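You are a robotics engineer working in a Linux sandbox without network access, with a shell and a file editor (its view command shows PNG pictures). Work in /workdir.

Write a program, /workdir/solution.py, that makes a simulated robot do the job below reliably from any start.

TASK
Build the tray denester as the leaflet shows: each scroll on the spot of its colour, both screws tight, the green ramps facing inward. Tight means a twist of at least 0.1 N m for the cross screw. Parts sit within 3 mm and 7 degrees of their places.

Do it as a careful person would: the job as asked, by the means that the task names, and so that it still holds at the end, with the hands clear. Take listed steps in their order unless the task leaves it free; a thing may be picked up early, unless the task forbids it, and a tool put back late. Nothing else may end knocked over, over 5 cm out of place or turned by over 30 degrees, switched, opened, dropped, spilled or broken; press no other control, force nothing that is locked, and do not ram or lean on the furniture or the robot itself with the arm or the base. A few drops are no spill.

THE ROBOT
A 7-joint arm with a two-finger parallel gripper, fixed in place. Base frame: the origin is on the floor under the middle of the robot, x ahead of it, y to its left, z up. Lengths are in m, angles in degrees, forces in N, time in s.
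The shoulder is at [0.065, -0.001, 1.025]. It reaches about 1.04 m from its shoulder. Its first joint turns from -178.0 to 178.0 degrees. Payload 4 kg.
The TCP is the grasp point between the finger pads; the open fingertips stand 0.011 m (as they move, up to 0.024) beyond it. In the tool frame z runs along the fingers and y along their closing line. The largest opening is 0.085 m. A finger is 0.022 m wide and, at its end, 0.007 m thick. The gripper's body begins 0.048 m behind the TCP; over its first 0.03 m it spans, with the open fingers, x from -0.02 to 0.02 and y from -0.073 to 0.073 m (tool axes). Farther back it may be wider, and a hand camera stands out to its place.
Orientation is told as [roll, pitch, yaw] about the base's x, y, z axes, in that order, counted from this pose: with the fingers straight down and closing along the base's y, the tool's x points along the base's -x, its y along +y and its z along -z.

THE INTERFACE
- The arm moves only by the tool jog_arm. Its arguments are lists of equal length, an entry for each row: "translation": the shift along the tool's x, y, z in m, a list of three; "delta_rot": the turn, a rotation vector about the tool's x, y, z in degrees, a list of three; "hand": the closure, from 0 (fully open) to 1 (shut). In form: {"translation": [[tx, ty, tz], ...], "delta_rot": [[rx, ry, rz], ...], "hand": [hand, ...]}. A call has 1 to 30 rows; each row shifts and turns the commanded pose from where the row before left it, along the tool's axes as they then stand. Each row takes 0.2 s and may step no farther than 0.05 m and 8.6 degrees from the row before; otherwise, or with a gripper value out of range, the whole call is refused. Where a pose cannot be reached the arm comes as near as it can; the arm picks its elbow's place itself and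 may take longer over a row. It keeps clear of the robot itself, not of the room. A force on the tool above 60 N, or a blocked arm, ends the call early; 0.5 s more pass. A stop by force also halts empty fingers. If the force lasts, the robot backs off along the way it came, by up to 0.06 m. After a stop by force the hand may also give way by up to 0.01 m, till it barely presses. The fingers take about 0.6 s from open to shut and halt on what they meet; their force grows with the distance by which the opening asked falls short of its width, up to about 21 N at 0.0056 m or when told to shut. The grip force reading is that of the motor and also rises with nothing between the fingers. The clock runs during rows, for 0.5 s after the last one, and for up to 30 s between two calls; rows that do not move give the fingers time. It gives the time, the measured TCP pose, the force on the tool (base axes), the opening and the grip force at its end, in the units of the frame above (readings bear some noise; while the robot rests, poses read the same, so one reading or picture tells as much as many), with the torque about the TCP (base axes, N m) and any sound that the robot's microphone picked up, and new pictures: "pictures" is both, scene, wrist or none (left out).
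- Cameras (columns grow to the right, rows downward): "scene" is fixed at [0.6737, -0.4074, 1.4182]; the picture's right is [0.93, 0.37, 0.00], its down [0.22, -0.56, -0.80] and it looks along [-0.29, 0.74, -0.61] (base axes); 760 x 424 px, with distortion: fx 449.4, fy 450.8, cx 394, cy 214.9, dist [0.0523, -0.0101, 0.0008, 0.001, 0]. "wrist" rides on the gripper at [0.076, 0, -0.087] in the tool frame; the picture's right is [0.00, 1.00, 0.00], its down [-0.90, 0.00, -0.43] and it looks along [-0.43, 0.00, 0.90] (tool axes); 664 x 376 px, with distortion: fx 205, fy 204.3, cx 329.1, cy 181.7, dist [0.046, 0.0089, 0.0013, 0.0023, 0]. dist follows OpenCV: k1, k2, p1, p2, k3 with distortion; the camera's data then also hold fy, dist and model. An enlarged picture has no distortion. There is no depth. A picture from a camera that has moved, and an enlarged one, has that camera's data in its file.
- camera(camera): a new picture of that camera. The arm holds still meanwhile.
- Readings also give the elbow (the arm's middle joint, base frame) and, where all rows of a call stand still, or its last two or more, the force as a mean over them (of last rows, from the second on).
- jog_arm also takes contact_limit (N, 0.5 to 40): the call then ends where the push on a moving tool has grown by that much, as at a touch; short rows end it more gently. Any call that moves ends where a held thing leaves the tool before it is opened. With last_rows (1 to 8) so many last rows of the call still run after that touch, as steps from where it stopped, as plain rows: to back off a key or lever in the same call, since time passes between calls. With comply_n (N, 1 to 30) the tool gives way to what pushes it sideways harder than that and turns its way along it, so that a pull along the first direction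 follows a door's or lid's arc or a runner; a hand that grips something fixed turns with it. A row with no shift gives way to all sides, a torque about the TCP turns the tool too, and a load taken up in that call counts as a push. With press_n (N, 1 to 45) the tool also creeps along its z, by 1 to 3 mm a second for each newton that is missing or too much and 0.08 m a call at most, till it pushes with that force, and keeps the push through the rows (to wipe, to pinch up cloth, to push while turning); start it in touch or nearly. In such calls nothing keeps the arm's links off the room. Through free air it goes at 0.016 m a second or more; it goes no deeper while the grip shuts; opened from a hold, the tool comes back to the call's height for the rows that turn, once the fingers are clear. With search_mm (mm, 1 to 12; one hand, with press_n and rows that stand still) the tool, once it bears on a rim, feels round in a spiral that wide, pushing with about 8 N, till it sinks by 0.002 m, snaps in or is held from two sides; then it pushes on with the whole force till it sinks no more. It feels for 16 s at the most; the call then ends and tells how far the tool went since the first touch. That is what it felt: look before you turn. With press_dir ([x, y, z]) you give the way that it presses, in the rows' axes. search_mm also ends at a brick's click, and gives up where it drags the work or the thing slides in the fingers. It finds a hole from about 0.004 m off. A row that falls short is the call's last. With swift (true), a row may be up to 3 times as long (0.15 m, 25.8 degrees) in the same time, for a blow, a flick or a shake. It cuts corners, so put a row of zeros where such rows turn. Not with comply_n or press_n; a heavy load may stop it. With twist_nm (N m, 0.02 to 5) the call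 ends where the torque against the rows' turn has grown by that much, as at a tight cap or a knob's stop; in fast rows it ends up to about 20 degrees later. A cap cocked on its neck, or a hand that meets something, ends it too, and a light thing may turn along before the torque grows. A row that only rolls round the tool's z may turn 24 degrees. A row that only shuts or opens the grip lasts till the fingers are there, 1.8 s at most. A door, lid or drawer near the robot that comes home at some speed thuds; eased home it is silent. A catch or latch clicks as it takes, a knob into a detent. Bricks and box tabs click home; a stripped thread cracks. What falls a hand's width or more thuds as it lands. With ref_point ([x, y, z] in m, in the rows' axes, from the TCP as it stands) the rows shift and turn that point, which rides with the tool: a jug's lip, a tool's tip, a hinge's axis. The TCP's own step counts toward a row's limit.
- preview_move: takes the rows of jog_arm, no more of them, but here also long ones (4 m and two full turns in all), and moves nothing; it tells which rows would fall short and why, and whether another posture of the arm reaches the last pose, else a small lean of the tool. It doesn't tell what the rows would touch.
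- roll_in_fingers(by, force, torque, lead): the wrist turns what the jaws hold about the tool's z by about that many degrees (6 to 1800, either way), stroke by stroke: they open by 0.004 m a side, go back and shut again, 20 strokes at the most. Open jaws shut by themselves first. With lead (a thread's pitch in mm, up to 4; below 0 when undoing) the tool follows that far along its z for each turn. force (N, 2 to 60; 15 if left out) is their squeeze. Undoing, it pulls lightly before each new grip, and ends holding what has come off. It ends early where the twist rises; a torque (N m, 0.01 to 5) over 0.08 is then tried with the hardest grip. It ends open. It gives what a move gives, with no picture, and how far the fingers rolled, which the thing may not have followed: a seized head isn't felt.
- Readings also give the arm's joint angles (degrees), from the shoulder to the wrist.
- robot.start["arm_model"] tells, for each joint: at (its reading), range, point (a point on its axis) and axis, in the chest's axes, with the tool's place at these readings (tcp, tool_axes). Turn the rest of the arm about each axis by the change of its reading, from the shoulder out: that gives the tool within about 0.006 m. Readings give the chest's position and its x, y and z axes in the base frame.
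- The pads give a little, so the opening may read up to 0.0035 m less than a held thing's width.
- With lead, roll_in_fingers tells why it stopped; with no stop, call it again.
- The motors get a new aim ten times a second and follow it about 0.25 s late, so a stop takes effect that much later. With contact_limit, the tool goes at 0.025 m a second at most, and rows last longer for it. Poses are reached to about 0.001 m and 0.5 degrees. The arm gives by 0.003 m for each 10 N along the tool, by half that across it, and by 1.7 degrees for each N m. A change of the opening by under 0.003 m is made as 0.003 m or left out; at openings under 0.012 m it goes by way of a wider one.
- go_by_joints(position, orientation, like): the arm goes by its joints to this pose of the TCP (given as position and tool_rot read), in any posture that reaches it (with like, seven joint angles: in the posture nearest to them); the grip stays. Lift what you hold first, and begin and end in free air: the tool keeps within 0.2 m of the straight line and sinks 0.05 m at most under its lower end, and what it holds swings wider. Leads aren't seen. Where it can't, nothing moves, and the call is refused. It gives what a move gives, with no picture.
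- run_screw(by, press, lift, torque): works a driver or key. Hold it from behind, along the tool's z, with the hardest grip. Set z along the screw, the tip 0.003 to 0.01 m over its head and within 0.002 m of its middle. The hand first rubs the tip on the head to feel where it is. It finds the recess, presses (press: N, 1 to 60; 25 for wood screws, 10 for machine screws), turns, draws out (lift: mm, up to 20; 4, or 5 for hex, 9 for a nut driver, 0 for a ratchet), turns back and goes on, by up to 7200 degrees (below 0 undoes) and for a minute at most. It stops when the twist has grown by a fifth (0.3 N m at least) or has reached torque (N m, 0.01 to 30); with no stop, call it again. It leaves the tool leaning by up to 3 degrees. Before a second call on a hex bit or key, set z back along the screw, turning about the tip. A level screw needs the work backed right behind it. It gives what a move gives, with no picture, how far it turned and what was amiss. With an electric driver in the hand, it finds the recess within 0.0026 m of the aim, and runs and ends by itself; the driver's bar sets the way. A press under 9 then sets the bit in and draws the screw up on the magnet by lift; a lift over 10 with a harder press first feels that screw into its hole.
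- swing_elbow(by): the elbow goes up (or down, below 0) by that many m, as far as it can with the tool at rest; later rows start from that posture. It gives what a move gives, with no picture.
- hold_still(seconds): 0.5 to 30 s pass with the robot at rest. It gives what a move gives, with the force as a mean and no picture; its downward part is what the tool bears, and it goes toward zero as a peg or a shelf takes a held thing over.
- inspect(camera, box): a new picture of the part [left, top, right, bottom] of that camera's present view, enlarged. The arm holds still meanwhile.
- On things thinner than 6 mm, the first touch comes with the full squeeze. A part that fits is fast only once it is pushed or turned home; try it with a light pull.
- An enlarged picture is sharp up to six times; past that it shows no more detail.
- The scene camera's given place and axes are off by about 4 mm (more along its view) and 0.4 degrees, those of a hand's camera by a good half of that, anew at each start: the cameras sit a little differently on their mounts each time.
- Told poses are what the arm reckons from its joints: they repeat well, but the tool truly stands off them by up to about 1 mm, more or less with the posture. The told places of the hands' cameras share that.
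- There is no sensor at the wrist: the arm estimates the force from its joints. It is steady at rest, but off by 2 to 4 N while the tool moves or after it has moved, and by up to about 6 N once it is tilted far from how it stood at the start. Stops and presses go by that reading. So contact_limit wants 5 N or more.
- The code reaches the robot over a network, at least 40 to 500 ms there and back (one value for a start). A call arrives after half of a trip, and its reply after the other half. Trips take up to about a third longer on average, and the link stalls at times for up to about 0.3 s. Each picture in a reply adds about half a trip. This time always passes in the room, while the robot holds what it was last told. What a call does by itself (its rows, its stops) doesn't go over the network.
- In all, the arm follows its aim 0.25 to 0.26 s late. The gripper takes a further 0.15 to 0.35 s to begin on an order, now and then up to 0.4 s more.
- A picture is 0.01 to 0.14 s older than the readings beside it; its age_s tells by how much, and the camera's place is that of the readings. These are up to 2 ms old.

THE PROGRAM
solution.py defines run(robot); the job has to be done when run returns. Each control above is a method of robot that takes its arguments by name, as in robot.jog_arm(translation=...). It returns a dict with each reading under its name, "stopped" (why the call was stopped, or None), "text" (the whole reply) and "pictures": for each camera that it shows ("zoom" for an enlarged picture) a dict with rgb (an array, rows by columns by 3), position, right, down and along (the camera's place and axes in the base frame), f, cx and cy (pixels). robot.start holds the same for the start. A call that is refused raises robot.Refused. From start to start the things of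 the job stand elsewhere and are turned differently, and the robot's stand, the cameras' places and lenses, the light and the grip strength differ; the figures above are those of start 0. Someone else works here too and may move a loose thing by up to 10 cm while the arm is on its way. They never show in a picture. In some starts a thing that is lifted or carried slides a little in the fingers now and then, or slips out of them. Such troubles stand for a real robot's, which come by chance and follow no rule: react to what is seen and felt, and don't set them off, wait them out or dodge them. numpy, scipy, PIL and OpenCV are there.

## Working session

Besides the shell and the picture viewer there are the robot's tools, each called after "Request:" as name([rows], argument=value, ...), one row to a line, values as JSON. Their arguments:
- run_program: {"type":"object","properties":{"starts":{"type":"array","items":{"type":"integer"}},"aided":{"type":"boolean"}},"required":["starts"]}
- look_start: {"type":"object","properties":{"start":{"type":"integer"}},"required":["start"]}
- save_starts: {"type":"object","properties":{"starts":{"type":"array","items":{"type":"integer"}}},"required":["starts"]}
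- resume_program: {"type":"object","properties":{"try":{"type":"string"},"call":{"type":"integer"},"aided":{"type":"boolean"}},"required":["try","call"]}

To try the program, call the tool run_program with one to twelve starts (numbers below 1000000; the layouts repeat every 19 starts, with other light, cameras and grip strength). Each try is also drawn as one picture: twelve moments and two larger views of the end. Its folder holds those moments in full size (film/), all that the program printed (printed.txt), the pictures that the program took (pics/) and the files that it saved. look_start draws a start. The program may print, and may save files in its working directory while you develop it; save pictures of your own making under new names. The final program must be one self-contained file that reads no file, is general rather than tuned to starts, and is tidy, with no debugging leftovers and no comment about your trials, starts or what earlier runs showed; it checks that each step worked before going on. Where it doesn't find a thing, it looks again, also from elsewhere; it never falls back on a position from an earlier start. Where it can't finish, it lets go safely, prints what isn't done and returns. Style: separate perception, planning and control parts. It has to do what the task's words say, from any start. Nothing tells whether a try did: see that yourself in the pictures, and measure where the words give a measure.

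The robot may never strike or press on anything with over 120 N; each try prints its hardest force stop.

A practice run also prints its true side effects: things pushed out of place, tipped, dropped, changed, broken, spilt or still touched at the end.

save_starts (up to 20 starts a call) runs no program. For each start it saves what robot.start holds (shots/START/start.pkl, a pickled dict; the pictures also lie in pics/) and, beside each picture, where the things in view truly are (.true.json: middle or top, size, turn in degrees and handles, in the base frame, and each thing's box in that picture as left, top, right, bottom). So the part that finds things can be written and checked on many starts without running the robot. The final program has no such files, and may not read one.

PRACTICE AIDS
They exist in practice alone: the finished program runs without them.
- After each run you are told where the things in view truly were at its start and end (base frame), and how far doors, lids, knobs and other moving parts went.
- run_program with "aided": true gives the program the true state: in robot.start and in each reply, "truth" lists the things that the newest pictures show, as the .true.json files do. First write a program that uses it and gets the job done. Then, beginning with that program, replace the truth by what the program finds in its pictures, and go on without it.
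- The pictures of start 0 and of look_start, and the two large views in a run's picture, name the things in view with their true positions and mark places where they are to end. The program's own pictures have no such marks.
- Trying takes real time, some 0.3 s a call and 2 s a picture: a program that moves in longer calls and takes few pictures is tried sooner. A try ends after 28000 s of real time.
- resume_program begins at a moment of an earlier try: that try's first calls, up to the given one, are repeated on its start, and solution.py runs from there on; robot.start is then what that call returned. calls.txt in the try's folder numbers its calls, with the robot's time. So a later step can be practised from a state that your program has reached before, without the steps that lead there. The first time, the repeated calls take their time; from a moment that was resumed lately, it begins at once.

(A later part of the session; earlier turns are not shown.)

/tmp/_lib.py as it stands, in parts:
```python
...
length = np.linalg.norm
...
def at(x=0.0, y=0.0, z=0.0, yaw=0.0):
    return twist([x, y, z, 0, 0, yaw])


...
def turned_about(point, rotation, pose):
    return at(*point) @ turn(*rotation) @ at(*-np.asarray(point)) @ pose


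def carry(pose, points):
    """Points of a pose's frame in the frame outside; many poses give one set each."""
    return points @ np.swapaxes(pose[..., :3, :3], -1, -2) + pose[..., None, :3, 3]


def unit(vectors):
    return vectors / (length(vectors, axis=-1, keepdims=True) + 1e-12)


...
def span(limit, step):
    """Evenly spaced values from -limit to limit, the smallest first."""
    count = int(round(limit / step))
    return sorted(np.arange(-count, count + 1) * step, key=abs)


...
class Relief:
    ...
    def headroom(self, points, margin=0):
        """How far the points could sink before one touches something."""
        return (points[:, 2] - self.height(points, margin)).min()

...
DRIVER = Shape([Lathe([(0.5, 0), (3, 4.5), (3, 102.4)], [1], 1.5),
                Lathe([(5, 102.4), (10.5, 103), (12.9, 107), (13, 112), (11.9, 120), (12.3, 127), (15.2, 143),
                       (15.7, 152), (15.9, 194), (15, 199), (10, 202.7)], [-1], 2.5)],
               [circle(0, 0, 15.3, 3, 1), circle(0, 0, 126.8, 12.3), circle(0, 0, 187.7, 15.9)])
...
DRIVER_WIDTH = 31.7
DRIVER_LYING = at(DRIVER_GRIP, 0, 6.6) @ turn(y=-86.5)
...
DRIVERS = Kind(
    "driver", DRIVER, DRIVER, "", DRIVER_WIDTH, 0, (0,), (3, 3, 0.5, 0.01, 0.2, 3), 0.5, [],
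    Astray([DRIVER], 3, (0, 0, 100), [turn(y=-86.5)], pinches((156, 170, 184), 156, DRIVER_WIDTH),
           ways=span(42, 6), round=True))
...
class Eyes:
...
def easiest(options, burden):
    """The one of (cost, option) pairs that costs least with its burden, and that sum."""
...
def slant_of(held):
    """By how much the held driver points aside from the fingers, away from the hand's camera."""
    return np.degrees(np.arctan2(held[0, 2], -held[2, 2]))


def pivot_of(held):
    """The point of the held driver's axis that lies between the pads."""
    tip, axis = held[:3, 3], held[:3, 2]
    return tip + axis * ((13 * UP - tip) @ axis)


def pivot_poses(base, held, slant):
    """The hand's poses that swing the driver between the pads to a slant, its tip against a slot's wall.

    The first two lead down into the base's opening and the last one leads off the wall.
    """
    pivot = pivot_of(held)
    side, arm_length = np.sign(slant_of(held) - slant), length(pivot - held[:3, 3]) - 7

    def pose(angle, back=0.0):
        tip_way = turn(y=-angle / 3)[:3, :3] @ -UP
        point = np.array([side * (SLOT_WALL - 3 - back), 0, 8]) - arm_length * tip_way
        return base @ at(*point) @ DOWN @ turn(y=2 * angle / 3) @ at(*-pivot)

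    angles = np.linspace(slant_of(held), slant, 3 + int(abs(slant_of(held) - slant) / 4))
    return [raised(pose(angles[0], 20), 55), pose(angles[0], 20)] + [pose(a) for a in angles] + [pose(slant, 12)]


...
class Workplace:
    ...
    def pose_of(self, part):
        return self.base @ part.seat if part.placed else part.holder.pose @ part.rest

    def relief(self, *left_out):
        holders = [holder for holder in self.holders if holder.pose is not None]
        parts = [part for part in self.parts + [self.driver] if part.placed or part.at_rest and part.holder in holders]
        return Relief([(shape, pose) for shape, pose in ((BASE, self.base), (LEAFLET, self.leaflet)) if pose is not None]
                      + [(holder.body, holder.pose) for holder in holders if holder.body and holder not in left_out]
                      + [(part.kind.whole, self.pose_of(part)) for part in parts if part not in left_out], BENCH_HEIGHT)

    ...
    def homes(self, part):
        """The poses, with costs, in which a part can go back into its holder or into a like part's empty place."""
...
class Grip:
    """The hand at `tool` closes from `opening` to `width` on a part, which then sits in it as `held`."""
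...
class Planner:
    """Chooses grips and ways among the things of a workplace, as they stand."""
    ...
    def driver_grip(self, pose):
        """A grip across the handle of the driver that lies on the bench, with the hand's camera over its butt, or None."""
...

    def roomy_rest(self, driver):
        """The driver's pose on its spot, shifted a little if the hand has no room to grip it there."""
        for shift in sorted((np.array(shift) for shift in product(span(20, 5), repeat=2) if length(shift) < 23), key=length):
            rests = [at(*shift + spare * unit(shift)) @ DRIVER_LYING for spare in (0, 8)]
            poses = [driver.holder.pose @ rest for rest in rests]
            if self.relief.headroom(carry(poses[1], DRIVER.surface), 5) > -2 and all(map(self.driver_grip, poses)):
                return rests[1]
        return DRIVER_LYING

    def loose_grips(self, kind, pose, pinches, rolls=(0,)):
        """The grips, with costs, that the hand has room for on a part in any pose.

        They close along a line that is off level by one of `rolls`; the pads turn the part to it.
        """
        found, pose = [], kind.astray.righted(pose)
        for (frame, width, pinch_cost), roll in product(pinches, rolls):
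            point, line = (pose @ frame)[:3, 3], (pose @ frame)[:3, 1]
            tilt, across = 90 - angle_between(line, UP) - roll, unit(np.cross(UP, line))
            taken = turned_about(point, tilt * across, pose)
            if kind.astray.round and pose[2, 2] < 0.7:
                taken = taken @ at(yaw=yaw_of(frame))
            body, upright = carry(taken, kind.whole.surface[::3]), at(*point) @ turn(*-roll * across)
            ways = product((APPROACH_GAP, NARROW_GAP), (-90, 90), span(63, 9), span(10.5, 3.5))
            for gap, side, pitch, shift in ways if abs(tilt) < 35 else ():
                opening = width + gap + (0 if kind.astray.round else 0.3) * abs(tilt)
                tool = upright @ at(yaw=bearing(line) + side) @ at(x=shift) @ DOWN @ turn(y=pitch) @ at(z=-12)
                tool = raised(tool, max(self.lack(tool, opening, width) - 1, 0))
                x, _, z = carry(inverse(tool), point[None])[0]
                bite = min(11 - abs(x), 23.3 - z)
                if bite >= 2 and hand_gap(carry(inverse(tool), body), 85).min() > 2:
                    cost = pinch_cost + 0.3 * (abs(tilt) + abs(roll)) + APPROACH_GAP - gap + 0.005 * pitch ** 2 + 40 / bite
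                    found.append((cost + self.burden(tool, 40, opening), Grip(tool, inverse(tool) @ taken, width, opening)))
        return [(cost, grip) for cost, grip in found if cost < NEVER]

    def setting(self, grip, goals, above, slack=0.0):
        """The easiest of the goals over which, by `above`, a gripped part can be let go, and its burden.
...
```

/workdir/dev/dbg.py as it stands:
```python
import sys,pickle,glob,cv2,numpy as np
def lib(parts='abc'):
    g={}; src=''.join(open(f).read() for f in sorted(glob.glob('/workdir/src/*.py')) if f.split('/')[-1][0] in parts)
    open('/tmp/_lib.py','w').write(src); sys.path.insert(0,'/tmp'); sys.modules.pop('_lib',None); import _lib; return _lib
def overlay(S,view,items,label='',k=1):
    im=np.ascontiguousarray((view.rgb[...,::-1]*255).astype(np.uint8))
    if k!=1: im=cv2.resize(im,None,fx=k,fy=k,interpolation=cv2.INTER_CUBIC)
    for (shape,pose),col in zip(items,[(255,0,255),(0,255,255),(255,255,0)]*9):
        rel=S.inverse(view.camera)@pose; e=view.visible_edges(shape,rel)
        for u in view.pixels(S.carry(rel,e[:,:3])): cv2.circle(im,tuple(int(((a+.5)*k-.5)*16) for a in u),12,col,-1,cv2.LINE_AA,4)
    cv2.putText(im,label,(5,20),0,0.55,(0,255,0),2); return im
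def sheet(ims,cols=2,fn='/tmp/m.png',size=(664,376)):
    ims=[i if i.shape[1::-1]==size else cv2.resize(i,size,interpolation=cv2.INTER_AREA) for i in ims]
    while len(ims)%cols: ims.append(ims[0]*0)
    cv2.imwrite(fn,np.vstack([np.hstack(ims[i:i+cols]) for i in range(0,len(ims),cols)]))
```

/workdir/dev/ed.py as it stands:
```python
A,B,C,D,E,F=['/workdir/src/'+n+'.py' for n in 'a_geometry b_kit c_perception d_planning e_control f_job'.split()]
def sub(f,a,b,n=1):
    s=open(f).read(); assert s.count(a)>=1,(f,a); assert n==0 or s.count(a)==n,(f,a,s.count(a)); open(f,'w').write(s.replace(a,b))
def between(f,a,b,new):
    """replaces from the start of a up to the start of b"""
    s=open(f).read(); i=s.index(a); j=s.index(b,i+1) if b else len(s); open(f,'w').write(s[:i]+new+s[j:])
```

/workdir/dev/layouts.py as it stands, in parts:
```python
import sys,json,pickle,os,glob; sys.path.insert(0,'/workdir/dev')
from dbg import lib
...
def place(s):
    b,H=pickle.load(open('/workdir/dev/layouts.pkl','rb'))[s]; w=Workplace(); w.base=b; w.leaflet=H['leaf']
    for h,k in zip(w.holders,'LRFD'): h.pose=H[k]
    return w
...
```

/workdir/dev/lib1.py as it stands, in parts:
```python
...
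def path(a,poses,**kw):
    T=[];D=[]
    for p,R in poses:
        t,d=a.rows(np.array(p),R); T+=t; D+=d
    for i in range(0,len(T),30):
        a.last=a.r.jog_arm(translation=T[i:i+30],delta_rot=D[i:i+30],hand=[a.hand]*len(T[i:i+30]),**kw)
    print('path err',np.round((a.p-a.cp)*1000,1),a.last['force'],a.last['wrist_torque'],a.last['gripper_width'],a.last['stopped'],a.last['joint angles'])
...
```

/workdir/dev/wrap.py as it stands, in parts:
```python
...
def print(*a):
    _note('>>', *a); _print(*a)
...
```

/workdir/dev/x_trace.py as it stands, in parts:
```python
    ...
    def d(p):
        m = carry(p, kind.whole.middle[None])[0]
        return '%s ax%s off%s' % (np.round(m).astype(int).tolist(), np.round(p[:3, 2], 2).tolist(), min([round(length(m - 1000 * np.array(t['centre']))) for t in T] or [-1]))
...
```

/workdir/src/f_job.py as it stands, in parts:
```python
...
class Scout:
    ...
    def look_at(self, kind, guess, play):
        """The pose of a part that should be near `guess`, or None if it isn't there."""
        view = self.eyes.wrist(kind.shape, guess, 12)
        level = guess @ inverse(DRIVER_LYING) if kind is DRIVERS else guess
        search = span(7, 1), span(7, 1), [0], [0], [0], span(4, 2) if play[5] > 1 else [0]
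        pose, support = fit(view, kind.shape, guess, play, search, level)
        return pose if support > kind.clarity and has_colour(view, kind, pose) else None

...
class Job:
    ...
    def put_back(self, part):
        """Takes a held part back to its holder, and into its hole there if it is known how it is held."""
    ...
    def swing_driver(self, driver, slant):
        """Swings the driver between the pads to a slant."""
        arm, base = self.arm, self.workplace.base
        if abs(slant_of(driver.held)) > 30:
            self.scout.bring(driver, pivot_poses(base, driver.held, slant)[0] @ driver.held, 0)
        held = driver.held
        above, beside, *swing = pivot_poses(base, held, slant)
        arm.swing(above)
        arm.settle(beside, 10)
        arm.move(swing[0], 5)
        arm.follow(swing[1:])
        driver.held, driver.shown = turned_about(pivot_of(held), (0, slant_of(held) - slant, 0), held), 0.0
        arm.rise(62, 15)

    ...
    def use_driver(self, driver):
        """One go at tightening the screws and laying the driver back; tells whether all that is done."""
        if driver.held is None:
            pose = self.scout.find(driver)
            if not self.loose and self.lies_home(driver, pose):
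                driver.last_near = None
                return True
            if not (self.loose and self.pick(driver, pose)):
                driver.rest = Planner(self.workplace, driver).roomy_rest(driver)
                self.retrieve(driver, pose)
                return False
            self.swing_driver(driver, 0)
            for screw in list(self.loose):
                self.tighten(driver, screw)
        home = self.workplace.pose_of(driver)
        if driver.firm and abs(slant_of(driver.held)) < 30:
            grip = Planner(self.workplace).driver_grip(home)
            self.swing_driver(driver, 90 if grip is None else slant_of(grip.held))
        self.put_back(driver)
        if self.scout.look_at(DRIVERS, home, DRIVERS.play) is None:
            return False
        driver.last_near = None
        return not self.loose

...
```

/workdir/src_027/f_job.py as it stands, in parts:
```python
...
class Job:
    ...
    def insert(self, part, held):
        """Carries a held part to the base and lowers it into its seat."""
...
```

```bash
cd /workdir; cat src/c_perception.py | head -290
```

```text
# ======================================================================================
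# Perception
# ======================================================================================

# Hue (from, to), saturation (from, to), brightness (from, to).
COLOURS = {
    "blue": (200, 250, 0.40, 1.0, 0.10, 1.0),
    "yellow": (34, 66, 0.60, 1.0, 0.20, 1.0),
    "green": (95, 165, 0.40, 1.0, 0.10, 1.0),
    "red": (340, 372, 0.50, 1.0, 0.15, 1.0),
    "tan": (15, 70, 0.17, 0.60, 0.15, 1.0),
    "dark": (0, 360, 0.0, 0.50, 0.0, 0.27),
}


def sight_lines(edges, eye):
    return edges[:, None, :3] + (eye - edges[:, None, :3]) * np.geomspace(0.003, 0.9, 70)[:, None]


class View:
    """A picture with its camera's pose: the told one, or that of `mount` on the hand at `tool`."""

    def __init__(self, picture, tool=None, mount=None, opening=0.0):
        if tool is None:
            axes = np.column_stack([picture[name] for name in ("right", "down", "along")])
            self.camera = rigid(Rotation.from_matrix(axes).as_matrix(), 1000 * np.array(picture["position"]))
        else:
            self.camera = tool @ mount
        self.rgb = np.asarray(picture["rgb"], np.float32) / 255
        self.focal = np.array([picture["f"], picture.get("fy", picture["f"])])
        self.middle = np.array([picture["cx"], picture["cy"]])
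        self.lens = picture.get("dist")
        self.size = np.array(self.rgb.shape[1::-1])
        self.tool, self.opening = tool, opening
        self.screens = []  # shapes, with their poses, that may hide what is looked for
        self.fields, self.masks = {}, {}
        self.blot = np.zeros(self.rgb.shape[:2], np.float32)  # where the edges of known things were taken out

    def pixels(self, points):
        """Where points, given in the camera's frame, show."""
        depth = np.maximum(points[..., 2], 1e-3)
        a, b = np.clip(points[..., 0] / depth, -5, 5), np.clip(points[..., 1] / depth, -5, 5)
        if self.lens is not None:
            k1, k2, p1, p2, k3 = self.lens
            r = a * a + b * b
            gain = np.maximum(1 + r * (k1 + r * (k2 + r * k3)), 0.7)
            a, b = (a * gain + 2 * p1 * a * b + p2 * (r + 2 * a * a),
                    b * gain + 2 * p2 * a * b + p1 * (r + 2 * b * b))
        return np.stack([a, b], -1) * self.focal + self.middle

    def project(self, points):
        return self.pixels(carry(inverse(self.camera), points))

    def inside(self, pixels, margin=0):
        return ((pixels >= margin) & (pixels <= self.size - 1 - margin)).all(-1)

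    @cached_property
    def lab(self):
        lab = cv2.cvtColor(self.rgb, cv2.COLOR_RGB2Lab) * np.float32([1, 1.5, 1.5])
        return cv2.GaussianBlur(lab, (0, 0), 1.0)

    @cached_property
    def slopes(self):
        return [cv2.Sobel(self.lab, -1, *order, scale=0.25) for order in ((1, 0), (0, 1))]

    @cached_property
    def grain(self):
        """The contrast from which on an edge counts."""
        return max(1.5, 2.5 * float(np.median(length(self.slopes[0], axis=2))))

    @cached_property
    def hsv(self):
        """Hue, saturation and brightness, with the colour cast taken out."""
        rgb = cv2.GaussianBlur(self.rgb, (0, 0), 0.7)
        top, bottom = rgb.max(2), rgb.min(2)
        grey = rgb[(bottom > 0.7 * top) & (top > 0.2) & (top < 0.9)]
        if len(grey) > 1000:
            rgb = rgb / np.median(grey / grey.mean(1, keepdims=True), axis=0)
        return np.moveaxis(cv2.cvtColor(np.clip(rgb, 0, 1), cv2.COLOR_RGB2HSV), -1, 0)

    def mask(self, colour):
        """Where a colour shows; "glint" stands for the many small contrasts on shiny metal."""
        if colour == "glint":
            return np.float32(np.hypot(*(slope[..., 0] for slope in self.slopes)) > 1.5 * self.grain)
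        if colour not in self.masks:
            hue, saturation, value = self.hsv
            h0, h1, s0, s1, v0, v1 = COLOURS[colour]
            self.masks[colour] = np.float32(((hue - h0) % 360 <= h1 - h0) & (saturation >= s0) & (saturation <= s1)
                                            & (value >= v0) & (value <= v1))
        return self.masks[colour]

    def without(self, bodies):
        """A copy from which the edges of known things and the leaflet's print are taken out."""
        view, sheet = copy(self), np.zeros_like(self.blot)
        view.blot, view.fields, view.grain = np.zeros_like(self.blot), {}, self.grain
        for shape, pose in bodies:
            relative = inverse(self.camera) @ pose
            if shape is LEAFLET:
                points = carry(relative, LEAFLET_FACE)
                if (points[:, 2] > 30).any():
                    cv2.fillConvexPoly(sheet, cv2.convexHull(np.int32(self.pixels(points[points[:, 2] > 30]))), 1)
            elif len(edges := self.visible_edges(Shape(shape.matter, shape.marks), relative)):
                ends = [self.pixels(carry(relative, edges[:, :3] + far * edges[:, 3:])) for far in (-2.5, 2.5)]
                width = 1 + int(2.5 * np.median(self.scale(relative, edges)))
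                cv2.polylines(view.blot, np.int32(np.stack(ends, 1).round()), False, 1, width)
        view.slopes = [slope * ((1 - view.blot) * (1 - sheet))[..., None] for slope in self.slopes]
        return view

    def visible_edges(self, shape, relative):
        """The edges that show of a shape whose pose in the camera's frame is `relative`."""
        eye = inverse(relative)[:3, 3]
        edges = shape.edges(eye)
        edges = edges[self.inside(self.pixels(carry(relative, edges[:, :3])), 4)]
        rays = sight_lines(edges, eye)
        hidden = shape.contains(rays).any(1)
        rays = carry(self.camera @ relative, rays)
        for screen, pose in self.screens:
            hidden |= screen.contains(carry(inverse(pose), rays)).any(1)
        if self.tool is not None:
            hidden |= (finger_gap(carry(inverse(self.tool), rays), self.opening) < 0).any(1)
        return edges[~hidden]

    def traces(self, edges, relative):
        """The pixels of edges and the directions across them."""
        here = self.pixels(carry(relative, edges[:, :3]))
        along = unit(self.pixels(carry(relative, edges[:, :3] + 0.1 * edges[:, 3:])) - here)
        return here, along[..., ::-1] * [1, -1]

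    def nearest_edges(self, here, across, reach):
        """How far across from each pixel the picture has an edge, and whether it has one."""
        steps = np.arange(-np.ceil(reach) - 1.5, np.ceil(reach) + 1.6, 0.5)
        along = across[:, ::-1] * [1, -1]
        spots = (here[:, None, None] + across[:, None, None] * steps[:, None, None]
                 + along[:, None, None] * np.array([-1.5, 0, 1.5])[:, None])
        profile = np.stack([map_coordinates(self.lab[..., k], [spots[..., 1], spots[..., 0]], order=1,
                                            mode="nearest").mean(2) for k in range(3)], -1)
        contrast = length(profile[:, 4:] - profile[:, :-4], axis=2)
        before, peak, after, steps = contrast[:, :-2], contrast[:, 1:-1], contrast[:, 2:], steps[3:-3]
        merit = np.sqrt(peak) * np.exp(-(steps / reach) ** 2)
        merit *= (peak >= before) & (peak > after) & (peak > self.grain)
        best = np.arange(len(here)), merit.argmax(1)
        fine = 0.25 * (before - after) / np.minimum(before + after - 2 * peak, -1e-6)
        return (steps + fine)[best], merit[best] > 0

    def scale(self, relative, edges):
        """Pixels to a mm at these edges."""
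        return self.focal[0] / np.maximum(carry(relative, edges[:, :3])[:, 2], 20)

    def support(self, shape, pose, slack=0.45):
        """The share of a shape's edges that the picture bears out."""
        relative = inverse(self.camera) @ pose
        edges = self.visible_edges(shape, relative)
        if len(edges) < 12:
            return 0.0
        tolerance = np.maximum(1.0, slack * self.scale(relative, edges))
        here, across = self.traces(edges, relative)
        offset, found = self.nearest_edges(here, across, tolerance.mean() + 0.5)
        slope_x, slope_y = (cv2.remap(s, np.float32(here + across * offset[:, None])[None], None, cv2.INTER_LINEAR)[0]
                            for s in self.slopes)
        crosswise = length(slope_x * across[:, :1] + slope_y * across[:, 1:], axis=1)
        lengthwise = length(slope_x * across[:, 1:] - slope_y * across[:, :1], axis=1)
        return float(np.mean(found & (abs(offset) < tolerance) & (crosswise > 1.7 * lengthwise)))

    def grain_field(self, blur, point):
        """The doubled direction across the picture's edges, blurred by so many mm at a point."""
        sigma = max(0.7, round(2 * blur * self.scale(inverse(self.camera), point[None])[0]) / 2)
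        if sigma not in self.fields:
            gx, gy = self.slopes
            xx, yy, xy = (gx * gx).sum(2), (gy * gy).sum(2), (gx * gy).sum(2)
            weight = 1 / (xx + yy + (2 * self.grain) ** 2)
            self.fields[sigma] = cv2.GaussianBlur(np.dstack([(xx - yy) * weight, 2 * xy * weight]), (0, 0), sigma)
        return self.fields[sigma]

    def agreement(self, edges, trials, field):
        """How well edges, at each of many poses, run with a field of the picture's edges."""
        scores = []
        for batch in np.array_split(trials, 1 + len(trials) // 2000):
            here, across = self.traces(edges[::1 + len(edges) // 160], inverse(self.camera) @ batch)
            found = cv2.remap(field, np.float32(here), None, cv2.INTER_LINEAR)
            nx, ny = across[..., 0], across[..., 1]
            scores.append((found[..., 0] * (nx * nx - ny * ny) + found[..., 1] * 2 * nx * ny).mean(1))
        return np.concatenate(scores)

    def rank(self, shape, pose, trials, blur):
        """The poses among `trials`, all near `pose`, by how well their edges meet the picture's."""
        edges = self.visible_edges(shape, inverse(self.camera) @ pose)
        if len(edges) < 12:
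            return trials
        field = self.grain_field(blur, carry(pose, edges[:, :3]).mean(0))
        return trials[np.argsort(-self.agreement(edges, trials, field))]

    def sample(self, image, points):
        return cv2.remap(image, np.float32(self.project(points)), None, cv2.INTER_LINEAR)


def adjust(views, shape, relatives, spread, reaches):
    """Fits values so that a shape's edges meet those of the views.

    `relatives(values)` gives the shape's pose in each camera's frame, `spread` how far each value
    may be from zero, and `reaches` how far (mm) edges are looked for in each round.
    """
    spread = np.maximum(spread, 1e-4)
    values = np.zeros(len(spread))
    for reach in reaches:
        matches = []
        for view, relative in zip(views, relatives(values)):
            edges = view.visible_edges(shape, relative)
            if len(edges) < 12:
                return values
            scale = view.scale(relative, edges)
            here, across = view.traces(edges, relative)
            offset, found = view.nearest_edges(here, across, max(1.5, reach * np.median(scale)))
            matches.append((edges[found, :3], (here + across * offset[:, None])[found],
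                            (across / scale[:, None])[found]))

        def misfit(trial):
            return np.concatenate([((view.pixels(carry(relative, points)) - target) * across).sum(1)
                                   for view, relative, (points, target, across)
                                   in zip(views, relatives(trial), matches)])

        error = misfit(values)
        slope = np.column_stack([(misfit(values + 0.01 * step) - error) / 0.01 for step in np.eye(len(values))])
        change = np.zeros(len(values))
        for _ in range(6):
            weight = 1 / (1 + ((error + slope @ change) / (0.3 * reach)) ** 2) / 0.5 ** 2
            change = -np.linalg.solve(slope.T * weight @ slope + np.diag(spread ** -2),
                                      slope.T * weight @ error + values / spread ** 2)
        values += change
    return values


def fit(view, shape, guess, spread, search=(), frame=None):
    """The pose near `guess` at which a shape meets the picture, and the support for it.

    `spread` and `search` are shifts and turns along the axes of `frame` (the shape's own if left
    out): how freely the fit may move, and the values that are tried first.
    """
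    frame = guess if frame is None else frame
    own = inverse(frame) @ guess
    starts = [frame]
    if len(search):
        step = max(1.0, min(np.diff(np.unique(search[0])), default=1.0))
        ranked = view.rank(shape, guess, frame @ twist(list(product(*search))) @ own, 0.5 * step)
        probe, starts = shape.outline[::1 + len(shape.outline) // 12], []
        for trial in ranked[:300]:
            if len(starts) < 3 and all(length(carry(trial, probe) - carry(start @ own, probe), axis=1).max() > 2.5 * step
                                       for start in starts):
                starts.append(trial @ inverse(own))
    results = []
    for start in starts:
        seen = inverse(view.camera) @ start
        values = adjust([view], shape, lambda v: [seen @ twist(v) @ own], spread, (2.0, 1.2, 0.8, 0.6))
        pose = start @ twist(values) @ own
        results.append((pose, view.support(shape, pose)))
    return max(results, key=lambda result: result[1])


def fit_held(view, kind, guess, play):
    """The pose of a part that was at `guess` between the pads and may have slid down there, and the support for it."""
    def weighed(pose, support):
        if kind.colour:
            inside = carry(pose, np.vstack(kind.astray.tint[1])[:, :3])[None]
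            seen = view.inside(view.project(inside))
            support *= min(1.0, 0.15 + view.sample(view.mask(kind.colour), inside)[seen].sum() / max(seen.sum(), 1))
        return pose, support

    pads = view.tool @ at(z=14)
    pose, support = weighed(*fit(view, kind.whole, guess, play, frame=pads))
    if support < 0.85:
        pads = pads @ turn(y=np.degrees(np.arctan2(-pads[2, 0], -pads[2, 2])))
        search, needed = (span(1, 1), [0], span(6, 1), [0], span(9, 1), [0]), support + 0.12
        for pitch, far in product((0, -18, 18), (3, 15, 27)):
            slid = pads @ turn(y=pitch) @ at(z=far) @ inverse(pads) @ guess
            other, other_support = weighed(*fit(view, kind.whole, slid, (0.3, 0.7, 2, 0.7, 3, 0.7), search, pads))
            if other_support > needed + 0.003 * abs(pitch):
                pose, support, needed = other, other_support, other_support
    return pose, support


def spot(view, pattern, around, radius, yaws, cell=3.0):
    """The likeliest places of a colour pattern on the level of the pose `around`, with scores.

    A pattern lists (colour, height, patches); a patch is (x, y, half length, half width, weight).
    """
    extent = max(np.hypot(abs(x) + a, abs(y) + b) for *_, patches in pattern for x, y, a, b, _ in patches)
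    near = np.arange(-np.ceil(extent / cell), np.ceil(extent / cell) + 1) * cell
    wide = np.arange(-np.ceil((radius + extent) / cell), np.ceil((radius + extent) / cell) + 1) * cell
    ground = np.stack(np.meshgrid(wide, wide, [0.0]), -1)[:, :, 0] + around[:3, 3]
    layers = [view.sample(view.mask(colour), ground + height * UP) for colour, height, _ in pattern]
    grid = np.stack(np.meshgrid(near, near, [0.0]), -1)[:, :, 0]
```

```bash
cd /workdir; cat src/c_perception.py | tail -n +291
```

```text
    best, best_yaw = np.zeros(ground.shape[:2]), np.zeros(ground.shape[:2])
    for yaw in yaws:
        local, score = carry(at(yaw=-yaw), grid), 1.0
        for layer, (_, _, patches) in zip(layers, pattern):
            kernel = 0.0
            for x, y, a, b, weight in patches:
                cover = np.clip((np.array([a, b]) - abs(local[..., :2] - (x, y))) / cell + 0.5, 0, 1).prod(-1)
                kernel = kernel + weight * cover / cover.sum()
            response = cv2.filter2D(layer, -1, np.float32(kernel), borderType=cv2.BORDER_CONSTANT)
            score = score * np.maximum(response, 0.02) ** (1 / len(pattern))
        best_yaw[score > best] = yaw
        best = np.maximum(best, score)
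    best[length(ground - around[:3, 3], axis=2) > radius] = 0
    found = []
    while len(found) < 3 and best.max() > 0.2:
        k = np.unravel_index(best.argmax(), best.shape)
        found.append((at(*ground[k], best_yaw[k]), best[k]))
        best[length(ground - ground[k], axis=2) < 0.6 * extent] = 0
    return found


def sight(view, holder, pattern, around, radius):
    """The spot at which a holder shows in a picture of the hand's camera, or None."""
    yaws = range(0, 360, 4) if holder.pose is None else yaw_of(holder.pose) + np.array(span(72, 4))
    search = span(12, 2), span(12, 2), [0], [0], [0], span(6, 1.5)
    best, needed = None, 0.55
    for (level, _), way in product(spot(view, pattern, around, radius, yaws), holder.ways):
        level = level @ at(yaw=way)
        pose, support = fit(view, holder.shape, level @ holder.lie, (6, 6, 0.01, 0.01, 0.01, 4), search, level)
        if support > needed and view.inside(view.project(carry(pose, holder.shape.outline))).mean() > 0.6:
            best, needed = pose @ inverse(holder.lie), support
    return best


def find_leaflet(views, bench):
    """The pose, behind the middle of the bench, at which a white sheet stands out best along its foot and sides."""
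    trials = bench @ at(40, 190) @ twist(list(product(span(160, 8), span(96, 8), [0], [0], [0], span(30, 3))))
    foot = np.linspace(-200, 200, 30)[:, None] * (1, 0, 0)
    side = np.linspace(0.05, 0.95, 12)[:, None] * LEAFLET_SLOPE
    inside = np.vstack([foot + 0.02 * LEAFLET_SLOPE, side + (203, 0, 0), side - (203, 0, 0)])
    outside = np.vstack([foot - (0, 10, 0), side + (220, 0, 0), side - (220, 0, 0)])
    score = 0
    for view in views:
        lighter, darker = (view.sample(view.lab[..., 0], carry(trials, points)) for points in (inside, outside))
        score = score + (np.clip(lighter - darker, -10, 15) * (darker > 20)).sum(1)
    return trials[score.argmax()]


def has_colour(view, kind, pose):
    """Whether a part that is thought to be at `pose` shows in its own colour there."""
    if not kind.colour:
        return True
    pixels = view.project(carry(pose, kind.shape.outline))
    pixels = np.int32(pixels[view.inside(pixels)])
    wide = cv2.dilate(view.mask(kind.colour), np.ones((7, 7)))
    return len(pixels) > 0 and wide[pixels[:, 1], pixels[:, 0]].mean() > 0.4


def capped(field):
    """A field of edges in which all clear edges count the same."""
    return field / np.maximum(length(field, axis=2, keepdims=True), 0.5)


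def core_of(shape):
    """Some points well inside a shape."""
    offsets = some(shape.surface, 40) - shape.middle
    return shape.middle + np.sign(offsets) * np.maximum(abs(offsets) - 4, 0)


def sweep(view, tint, grid, levels, blur):
    """What a view shows at each point of a stack of grids: edges in eight directions, and a tint."""
    field = capped(view.grain_field(blur, grid.mean((0, 1)) + 30 * UP))
    layers = np.dstack([field, view.mask(tint[0]) - 0.5 if tint else 0 * field[..., 0]])
    stack = np.array([view.sample(100 * layers, grid + level * UP) for level in levels])
    weights = [(np.cos(angle), np.sin(angle), 0) for angle in np.arange(8) * np.pi / 4] + [(0, 0, 2)]
    return [np.int16(stack @ np.float32(weight)) for weight in weights]


def hunt(views, kind, point, radius, relief):
    """Poses in which a part may lie within `radius` of a point, the likeliest first."""
    astray, shape, cell = kind.astray, kind.astray.likenesses[0], kind.astray.cell
    margin = length(shape.outline - shape.middle, axis=1).max() + 2 * cell
    wide, high = int(2 * radius / cell), int((95 if kind is FRAMES else 52) / cell)
    steps = np.arange(wide + 2 * margin / cell + 1) * cell - radius - margin
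    grid = np.stack(np.meshgrid(steps + point[0], steps + point[1], [BENCH_HEIGHT - 2 * cell]), -1)[:, :, 0]
    levels = np.arange(high + margin / cell + 1) * 2 * cell
    stacks = [sweep(view, astray.tint, grid, levels, 0.6 * cell) for view in views]
    ground, core = relief.height(grid) - grid[..., 2], core_of(shape)

    def cells(pose, points):
        return np.round((carry(pose, points[:, :3]) + (margin, margin, 0)) / (cell, cell, 2 * cell)).astype(int)

    found = []
    for attitude in astray.attitudes:
        pose, score = shape.resting(attitude), np.zeros((high, wide, wide), np.int16)
        for view, stack in zip(views, stacks):
            relative = inverse(view.camera) @ at(*point[:2], BENCH_HEIGHT + 20) @ pose
            eye = inverse(relative)[:3, 3]
            edges = some(shape.edges(eye), 150)
            edges = some(edges[~shape.contains(sight_lines(edges, eye)[:, ::2]).any(1)], 50)
            across = view.traces(edges, relative)[1]
            probes = list(zip(np.round(np.arctan2(across[:, 1], across[:, 0]) * 8 / np.pi).astype(int) % 8,
                              cells(pose, edges)))
            if astray.tint:
                probes += [(8, place) for place in cells(pose, some(np.vstack(astray.tint[1]), 20))]
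            for layer, (x, y, z) in probes:
                score += stack[layer][z:z + high, y:y + wide, x:x + wide]
        lowest = np.max([ground[y:y + wide, x:x + wide] - levels[z + 1] for x, y, z in cells(pose, core)], axis=0)
        sunk = levels[:high, None, None] < lowest
        sunk[1] &= carry(pose, core)[:, 2].max() > 20  # what lies flat on the bench may reach under the base
        score[sunk] = 0
        for _ in range(3):
            z, y, x = np.unravel_index(score.argmax(), score.shape)
            found.append((score[z, y, x], at(*grid[y, x] + (margin, margin, levels[z])) @ pose))
            near = int(20 / cell)
            score[:, max(y - near, 0):y + near, max(x - near, 0):x + near] = 0
    poses = np.array([pose for _, pose in sorted(found, key=lambda item: -item[0])])
    features = np.c_[(poses[:, :3, :3] * astray.extent).reshape(-1, 9), carry(poses, shape.middle[None])[:, 0]]
    return list(poses[thinned(features, 5 * cell)])


def merits(views, shape, tint, trials, blur):
    """How well views bear out a shape at each of some poses that are near the first; 1 is the most."""
    total, counts = 0.0, []
    for view in views:
        edges = view.visible_edges(shape, inverse(view.camera) @ trials[0])
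        if len(edges) >= 20:
            score = view.agreement(edges, trials, capped(view.grain_field(blur, trials[0, :3, 3])))
            score += 0.3 * view.sample(view.blot, carry(trials, some(edges, 40)[:, :3])).mean(1)
            if tint:
                inside = carry(trials, some(np.vstack(tint[1]), 40)[:, :3])
                score = 0.7 * score + 0.3 * (2 * view.sample(view.mask(tint[0]), inside).mean(1) - 1)
            total = total + len(edges) * score
            counts.append(len(edges))
    if len(counts) < 2:
        return np.zeros(len(trials))
    return total / max(sum(counts), 0.35 * len(views) * len(shape.edges(np.array([300.0, 0, 300]))))


def polish(views, astray, pose, play=None):
    """The merit of that pose near this one which views bear out best for a part, and the pose.

    With `play`, the part stands in a niche: it can only shift and tilt a little about its foot.
    """
    levers = np.sqrt(np.sum(np.square(astray.extent)) - np.square(astray.extent))
    cell = min(astray.cell, 4)
    spread = cell * np.r_[1, 1, 1, np.degrees(1 / np.maximum(levers, 4))]
    pivot, tint = at(*astray.likenesses[0].middle), astray.tint
    if play is not None:
        spread, pivot, tint = np.array([1, 1, 0, 3 * play[3], 3 * play[4], play[5]]), at(), None
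    dice, results = np.random.default_rng(0), []
    for shape in astray.likenesses:
        for share in (1.5, 1, 1, 0.6, 0.6, 0.4, 0.3):
            changes = np.vstack([np.zeros(6), dice.normal(size=(250, 6)) * spread * share])
            trials = pose @ pivot @ twist(changes) @ inverse(pivot)
            scores = merits(views, shape, tint, trials, cell * (0.6 if share > 0.5 else 0.3))
            pose = trials[scores.argmax()]
        results.append(scores.max())
    return np.mean(results), pose


def recognise(views, kind, point, radius, relief, niches):
    """The merits and poses in which a part may lie near a point, the best first.

    It rests on the relief and can't reach into it, unless it is at one of the poses in `niches`.
    """
    astray, found = kind.astray, []
    for view in views:
        view.screens = [(relief, np.eye(4))]
    for niche in niches:
        if length((niche[:3, 3] - point)[:2]) < radius:
            merit, pose = polish(views, astray, niche, kind.play)
            if length(pose[:2, 3] - niche[:2, 3]) < 4 and any(has_colour(view, kind, pose) for view in views):
                found.append((merit, pose))
    views = [view.without(relief.bodies) for view in views]
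    for guess in hunt(views, kind, point, radius, relief)[:40]:
        merit, pose = polish(views, astray, guess)
        if relief.admits(carry(pose, core_of(kind.whole)), 3) and astray.tilt(pose) < 42:
            floating = relief.headroom(carry(pose, kind.whole.surface), 2) > 7
            found.append((merit + astray.faint - 0.15 * floating, pose))
    return sorted(found, key=lambda item: -item[0])


def with_spin(views, kind, pose):
    """An upright scroll's pose, turned to where the end of its coil makes a step in its outline."""
    rings = np.array([circle(0, 0, 29.9, radius, radius / 57.2)[:, :3] for radius in (16.8, 17.3, 17.8)])
    way, best, needed = kind.shape.solids[-1].way, 0, 0.25
    for view in views:
        seen = fit(view, kind.shape, pose, (1, 1, 0.01, 0.01, 0.01, 0.01))[0]
        tint = np.median(view.sample(view.lab, carry(seen, rings * (0.65, 0.65, 1.14))), axis=(0, 1))[1:]
        cover = np.clip(view.sample(view.lab, carry(seen, rings))[..., 1:] @ tint / (tint @ tint), 0, 0.8).mean(0)
        step = np.mean([np.roll(cover, way * k) - np.roll(cover, -way * k) for k in range(1, 11)], axis=0)
        if step.max() > needed:
            best, needed = step.argmax() * 360 / len(step), step.max()
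    return pose @ at(yaw=best)


def calibrate(views, guess, mount):
    """The base's pose and the camera's pose on the hand, from views of the bare base."""
    search = span(9, 1.5), span(9, 1.5), span(9, 3), [0], [0], span(4, 1)
    probe = BASE.outline[::25]
    fits = [fit(view, BASE, guess, (5, 5, 5, 0.5, 0.5, 3), search) for view in views]
    if min(support for _, support in fits) < 0.45:
        raise Trouble("the base doesn't show clearly")
    spread = np.array([4, 4, 5, 0.4, 0.4, 0.4, 20, 20, 20, 0.01, 0.01, 10])

    def misfit(values):
        on_hand, base = mount @ twist(values[:6]), guess @ twist(values[6:])
        return np.r_[np.ravel([carry(view.tool @ on_hand @ inverse(view.camera) @ pose, probe) - carry(base, probe)
                               for view, (pose, _) in zip(views, fits)]), values / spread]

    values = least_squares(misfit, np.zeros(12)).x
    return refine(views, guess @ twist(values[6:]), mount @ twist(values[:6]), 5.0)


def refine(views, base, mount, height_play):
    """The same, from values that are nearly right; the base's height moves by about `height_play`.

    In each view the hand may stand a little off its told place.
    """
    def relatives(values):
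        return [inverse(view.tool @ at(*off) @ mount @ twist(values[:6])) @ base @ twist(values[6:12])
                for view, off in zip(views, values[12:].reshape(-1, 3))]

    spread = (2, 2, 5, 0.5, 0.5, 0.5, 2, 2, height_play, 0.001, 0.001, 1) + (0.5, 0.5, 0.5) * len(views)
    values = adjust(views, BASE, relatives, spread, (1.5, 1.0, 0.7, 0.6))
    return base @ twist(values[6:12]), mount @ twist(values[:6])


class Eyes:
    """Takes the pictures."""

    def __init__(self, arm):
        self.arm, self.wide = arm, View(arm.reading["pictures"]["wrist"])
        self.mount = inverse(arm.pose) @ self.wide.camera

    def scene(self):
        return View(self.arm.picture("scene"))

    def wrist(self, shape=None, pose=None, margin=8):
        """A view from the hand, enlarged to show a shape at a pose if these are given."""
        frame = None
        if shape is not None:
            points = carry(inverse(self.arm.pose @ self.mount) @ pose, shape.outline)
            size = self.wide.size
            pixels = np.clip(self.wide.pixels(points), 0, size)
            needed = np.ptp(pixels, axis=0) + 2 * margin * self.wide.focal / max(points[:, 2].mean(), 50)
            half = size / 2 * max((needed / size).max(), 1 / 6)
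            if half[0] < 0.45 * size[0]:
                middle = np.clip((pixels.min(0) + pixels.max(0)) / 2, half, size - half)
                frame = np.r_[middle - half, middle + half].tolist()
        return View(self.arm.picture("wrist", frame), self.arm.pose, self.mount, self.arm.opening)
```

```bash
cd /workdir; grep -l -i crack runs/*/log.txt runs/*/printed.txt 2>/dev/null | head; python - <<'EOF'
import glob,numpy as np
dev=[];seqs=[]
for f in sorted(glob.glob('/workdir/runs/03[0-4]*/log.txt')):
    tz=[];seq=[]
    for l in open(f):
        if l.startswith('   Tz'): tz.append(float(l.split()[1]))
        else:
            if len(tz)==4: dev.append(np.var(tz,ddof=1)); seq.append(np.mean(tz))
            tz=[]
            if ('feel<drive' in l or 'feel<gauge' in l or '== PART' in l) and seq: seqs.append((f.split('/')[-2],seq)); seq=[]
print('per reading sd',np.sqrt(np.mean(dev)),len(dev))
fal=[s for n,s in seqs if len(s)==6 and s[-1]<0.3]
print('false stops',len(fal),'means',np.round(sorted(np.mean(s) for s in fal),2),'within sd',np.sqrt(np.mean([np.var(s,ddof=1) for s in fal])))
tr=[s for n,s in seqs if s[-1]>0.3]
print(len(tr),'final',np.round(sorted(s[-1] for s in tr),2))
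print('first',np.round(np.percentile([s[0] for s in tr],[0,10,50,90,100]),2))
for n,s in seqs:
    if s[-1]>0.3 and s[-1]-s[0]<0.25: print(n,np.round(s,2))
EOF
```

```text
per reading sd 0.031031496827893076 303
false stops 13 means [-0.19 -0.18 -0.12 -0.1  -0.08  0.03  0.03  0.03  0.07  0.14  0.14  0.18
  0.24] within sd 0.08229646610476865
67 final [0.31 0.31 0.31 0.31 0.32 0.32 0.32 0.32 0.32 0.32 0.32 0.32 0.32 0.33
 0.33 0.33 0.33 0.34 0.34 0.34 0.34 0.35 0.35 0.35 0.35 0.35 0.36 0.36
 0.36 0.37 0.37 0.37 0.38 0.38 0.38 0.39 0.39 0.39 0.39 0.4  0.4  0.4
 0.4  0.4  0.41 0.42 0.42 0.42 0.42 0.43 0.43 0.43 0.43 0.44 0.44 0.45
 0.45 0.45 0.47 0.48 0.49 0.5  0.53 0.54 0.54 0.6  0.62]
first [-0.28 -0.08  0.02  0.14  0.2 ]
030_start26 [0.19 0.42]
030_start26 [0.2  0.27 0.36]
030_start28 [0.2  0.37]
031_start49 [0.15 0.16 0.22 0.27 0.36]
032_start57 [0.13 0.25 0.35]
032_start60 [0.14 0.18 0.32]
034_start68 [0.18 0.3  0.38]
```

```bash
cd /workdir; ls runs | head -50 | tr '\n' ' '; ls runs/034_start64; grep -il "screw" runs/034_start64/* 2>/dev/null; cat runs/034_start64/printed.txt | head; grep -n "twist_nm\|STOP" runs/034_start71/log.txt | grep drive | cut -c1-330 | tail -8
```

```text
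002_start0 003_start0 004_start0 005_start0 006_start0 007_start0 008_start0 009_start0 010_start0 011_start0 012_start0 013_start0 014_start0 015_start0 016_start0 017_start0 018_start0 019_start0 020_start0 021_start0 022_start0 022_start1 022_start2 023_start2 024_start2 025_start1 026_start1 027_start11 027_start3 027_start4 027_start5 027_start6 027_start8 028_start1 028_start5 028_start6 029_start11 029_start2 029_start3 029_start4 029_start5 029_start8 030_start20 030_start21 030_start26 030_start28 030_start30 030_start32 030_start33 030_start35 calls.txt
film
film.png
log.pkl
log.txt
pics
printed.txt
solution.py
runs/034_start64/log.pkl
runs/034_start64/log.txt
runs/034_start64/solution.py
real 1626 s, robot 1437 s, placed 15, pictures 142
326:308 t796  feel<drive [461.2, 480.5, 986.7] [-0.2, 0.7, -2.0] w31.7 F [-1.4, -0.6, 0.5] j [-9, 42, 6, 89, 125] STOP stopped in row 6: the force on the tool changed by as much as was asked; the commanded pose now lies on the ro  
328:310 t800  drive<<genexpr> [466.0, 483.9, 985.7] [-0.2, 1.0, -85.4] w31.7 F [-0.4, -0.1, -0.4] j [5, 43, -4, 87, 46] STOP stopped in row 12: the torque grew by the amount asked; the commanded pose is now the measured one  
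355:336 t830  feel<drive [371.8, 389.3, 991.0] [-0.2, 0.5, -1.0] w31.7 F [-1.0, -0.7, 0.7] j [-16, 78, 7, 73, 121] STOP stopped in row 5: the force on the tool changed by as much as was asked; the commanded pose now lies on the ro  
362:343 t850  feel<drive [371.5, 389.9, 988.9] [-0.2, 1.1, -1.3] w31.7 F [-1.2, -0.8, 0.5] j [-16, 78, 7, 73, 121] STOP stopped in row 6: the force on the tool changed by as much as was asked; the commanded pose now lies on the ro  
369:350 t874  feel<drive [371.5, 389.4, 988.5] [-0.1, 1.0, -0.9] w31.7 F [0.3, -1.6, 0.7] j [-15, 78, 7, 73, 122] STOP stopped in row 6: the force on the tool changed by as much as was asked; the commanded pose now lies on the ro  
382:362 t901  feel<drive [371.1, 389.0, 987.5] [0.0, 0.8, -0.9] w31.7 F [-0.9, -0.7, -0.4] j [-17, 78, 8, 73, 121] STOP stopped in row 6: the force on the tool changed by as much as was asked; the commanded pose now lies on the ro  
389:369 t921  feel<drive [371.0, 389.3, 986.8] [-0.1, 0.8, -1.1] w31.7 F [0.2, -2.3, 1.8] j [-16, 78, 7, 72, 121] STOP stopped in row 6: the force on the tool changed by as much as was asked; the commanded pose now lies on the ro  
391:371 t928  drive<<genexpr> [379.4, 387.1, 985.2] [0.1, 0.9, 144.1] w31.7 F [-1.4, -0.1, -1.4] j [33, 80, -16, 73, -72] STOP stopped in row 26: the torque grew by the amount asked; the commanded pose is now the measured one  
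```

```bash
cd /workdir; cat > /tmp/e1.py <<'EOF'
import sys; sys.path.insert(0,'/workdir/dev')
from ed import *
sub(D,'''def pivot_poses(base, held, slant):''','''def swung(held, slant):
    """How the held driver sits once it is swung between the pads to a slant."""
    return turned_about(pivot_of(held), (0, slant_of(held) - slant, 0), held)


def pivot_poses(base, held, slant):''')
sub(F,'''        held = driver.held
        above, beside, *swing = pivot_poses(base, held, slant)
''','''        above, beside, *swing = pivot_poses(base, driver.held, slant)
''')
sub(F,'''driver.held, driver.shown = turned_about(pivot_of(held), (0, slant_of(held) - slant, 0), held), 0.0''','''driver.held, driver.shown = swung(driver.held, slant), 0.0''')
between(D,'    def roomy_rest(','    def loose_grips(','''    def driver_rests(self, driver):
        """The poses on and just beside its spot in which the driver lies free, each after how far it is shifted."""
        shifts = sorted((shift for shift in product(span(28, 7), repeat=2) if length(shift) < 30), key=length)
        rests = [(length(shift), at(*shift) @ DRIVER_LYING) for shift in shifts]
        return [(far, rest) for far, rest in rests
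                if not far or self.relief.headroom(carry(driver.holder.pose @ rest, DRIVER.surface), 5) > -2]

    def roomy_rest(self, driver):
        """The nearest of those poses at which the hand has room to spare for gripping the driver."""
        for _, rest in self.driver_rests(driver):
            spares = [at(*spare * unit((rest - DRIVER_LYING)[:2, 3])) for spare in (0, -7)]
            if all(self.driver_grip(driver.holder.pose @ spare @ rest) for spare in spares):
                return rest
        return DRIVER_LYING

    def driver_return(self, driver):
        """The slant to swing the held driver to and the pose to lay it in, whichever are easiest."""
        def burden(option):
            grip = Grip(None, swung(driver.held, option[0]), DRIVER_WIDTH, None)
            return self.setting(grip, [(0, driver.holder.pose @ option[1])], 0, 4)[1]

        options = [(0.3 * abs(lean) + 2 * far, (90 + lean, rest))
                   for lean, (far, rest) in product(span(24, 4), self.driver_rests(driver))]
        return easiest(options, burden)[0] or (90, driver.rest)

''')
sub(F,'''        home = self.workplace.pose_of(driver)
        if driver.firm and abs(slant_of(driver.held)) < 30:
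            grip = Planner(self.workplace).driver_grip(home)
            self.swing_driver(driver, 90 if grip is None else slant_of(grip.held))
        self.put_back(driver)
        if self.scout.look_at(DRIVERS, home, DRIVERS.play) is None:
''','''        if driver.firm and abs(slant_of(driver.held)) < 30:
            slant, driver.rest = Planner(self.workplace).driver_return(driver)
            self.swing_driver(driver, slant)
        self.put_back(driver)
        if self.scout.look_at(DRIVERS, self.workplace.pose_of(driver), DRIVERS.play) is None:
''')
EOF
python /tmp/e1.py; cat > dev/t68.py <<'EOF'
import sys,time; sys.path.insert(0,'/workdir/dev')
from layouts import *
rng=np.random.default_rng(1)
for s in range(19):
    w=place(s); d=w.driver
    for p in w.parts[:8]: p.placed=True
    for way in (0,180):
        d.holder.pose=d.holder.pose@at(yaw=way)
        d.held=None
        home=w.pose_of(d); g=Planner(w,d).driver_grip(home)
        if g is None:
            t=time.time(); r=Planner(w,d).roomy_rest(d); print(s,way,'no grip; roomy',(r-DRIVER_LYING)[:2,3],'%.1fs'%(time.time()-t)); continue
        out=[]
        for slide in (0,15,-8):
            d.held=at(z=slide)@swung(g.held,0); t=time.time()
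            pl=Planner(w); slant,rest=pl.driver_return(d)
            d.rest=rest
            h,c=pl.setting(Grip(None,swung(d.held,slant),32,None),w.homes(d),0,10)
            out.append('%3.0f %s c%.0f %.1fs'%(slant,(rest-DRIVER_LYING)[:2,3].round().astype(int).tolist(),c,time.time()-t)); d.rest=DRIVER_LYING
        print(s,way,'pick %.0f'%slant_of(g.held),' | '.join(out))
EOF
python dev/t68.py
```

```text
0 0 pick 87  90 [0, 0] c3 0.1s |  90 [0, 0] c3 0.1s |  90 [0, 0] c4 0.1s
0 180 pick 87  90 [0, 0] c2 0.1s |  90 [0, 0] c2 0.1s |  90 [0, 0] c2 0.1s
1 0 pick 80  78 [0, 0] c3 0.1s |  90 [0, 0] c3 0.1s |  70 [0, 0] c4 0.1s
1 180 pick 92  90 [0, 0] c2 0.1s | 106 [0, 0] c5 0.1s |  90 [0, 0] c2 0.1s
2 0 pick 86  90 [0, 0] c3 0.1s |  90 [0, 0] c3 0.1s |  90 [0, 0] c3 0.1s
2 180 pick 86  90 [0, 0] c2 0.1s |  90 [0, 0] c2 0.1s |  90 [0, 0] c2 0.1s
3 0 pick 86  90 [0, 0] c4 0.1s |  90 [0, 0] c4 0.1s |  90 [0, 0] c4 0.1s
3 180 pick 86  90 [0, 0] c2 0.1s |  90 [0, 0] c2 0.1s |  90 [0, 0] c2 0.1s
4 0 pick 86  90 [0, 0] c4 0.1s |  90 [0, 0] c4 0.1s |  90 [0, 0] c4 0.1s
4 180 pick 86  90 [0, 0] c2 0.1s |  90 [0, 0] c2 0.1s |  90 [0, 0] c2 0.1s
5 0 pick 87  90 [0, 0] c4 0.1s |  90 [0, 0] c4 0.1s |  86 [0, 0] c4 0.1s
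5 180 pick 87  90 [0, 0] c2 0.1s |  90 [0, 0] c2 0.1s |  90 [0, 0] c2 0.1s
6 0 pick 87  90 [0, 0] c3 0.1s |  90 [0, 0] c3 0.1s |  86 [0, 0] c3 0.1s
6 180 pick 87  90 [0, 0] c2 0.1s |  90 [0, 0] c2 0.1s |  90 [0, 0] c2 0.1s
7 0 pick 86  90 [0, 0] c4 0.1s |  90 [0, 0] c4 0.1s |  82 [0, 0] c4 0.1s
7 180 pick 86  90 [0, 0] c2 0.1s |  94 [0, 0] c2 0.1s |  90 [0, 0] c2 0.1s
8 0 pick 69  66 [0, 0] c5 0.1s |  70 [0, 0] c5 0.1s |  66 [0, 0] c5 0.1s
8 180 pick 105 106 [0, 0] c4 0.1s | 110 [0, 0] c5 0.1s | 106 [0, 0] c4 0.1s
9 0 pick 86  90 [0, 0] c4 0.1s |  90 [0, 0] c4 0.1s |  90 [0, 0] c4 0.1s
9 180 pick 86  90 [0, 0] c2 0.1s |  90 [0, 0] c2 0.1s |  90 [0, 0] c2 0.1s
10 0 pick 86  90 [0, 0] c4 0.1s |  90 [0, 0] c4 0.1s |  82 [0, 0] c4 0.1s
10 180 pick 86  90 [0, 0] c2 0.1s |  94 [0, 0] c2 0.1s |  90 [0, 0] c2 0.1s
11 0 pick 75  74 [0, 0] c4 0.1s |  78 [0, 0] c4 0.1s |  66 [0, 0] c5 0.1s
11 180 pick 99  98 [0, 0] c3 0.1s | 114 [0, 0] c7 0.1s |  94 [0, 0] c3 0.1s
12 0 pick 81  82 [0, 0] c3 0.1s |  90 [0, 0] c3 0.1s |  70 [0, 0] c4 0.1s
12 180 pick 93  90 [0, 0] c2 0.1s | 110 [0, 0] c6 0.1s |  90 [0, 0] c2 0.1s
13 0 pick 86  90 [0, 0] c4 0.1s |  90 [0, 0] c4 0.1s |  86 [0, 0] c3 0.1s
13 180 pick 86  90 [0, 0] c2 0.1s |  90 [0, 0] c2 0.1s |  90 [0, 0] c2 0.1s
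14 0 pick 86  90 [0, 0] c4 0.1s |  90 [0, 0] c3 0.1s |  90 [0, 0] c4 0.1s
14 180 pick 86  90 [0, 0] c2 0.1s |  90 [0, 0] c2 0.1s |  90 [0, 0] c2 0.1s
15 0 pick 74  78 [0, 0] c5 0.1s |  78 [0, 0] c5 0.1s |  74 [0, 0] c6 0.1s
15 180 pick 98  94 [0, 0] c5 0.1s |  98 [0, 0] c5 0.1s |  94 [0, 0] c4 0.1s
16 0 pick 86  90 [0, 0] c3 0.1s |  90 [0, 0] c3 0.1s |  90 [0, 0] c3 0.1s
16 180 pick 86  90 [0, 0] c2 0.1s |  90 [0, 0] c2 0.1s |  90 [0, 0] c2 0.1s
17 0 pick 86  90 [0, 0] c4 0.1s |  90 [0, 0] c4 0.1s |  90 [0, 0] c4 0.1s
17 180 pick 86  90 [0, 0] c2 0.1s |  90 [0, 0] c2 0.1s |  90 [0, 0] c2 0.1s
18 0 pick 63  66 [0, 0] c5 0.1s |  70 [0, 0] c5 0.1s |  66 [0, 7] c12 0.1s
18 180 pick 111 114 [0, 0] c7 0.1s | 114 [7, -7] c7 0.1s | 106 [0, 0] c5 0.1s
```

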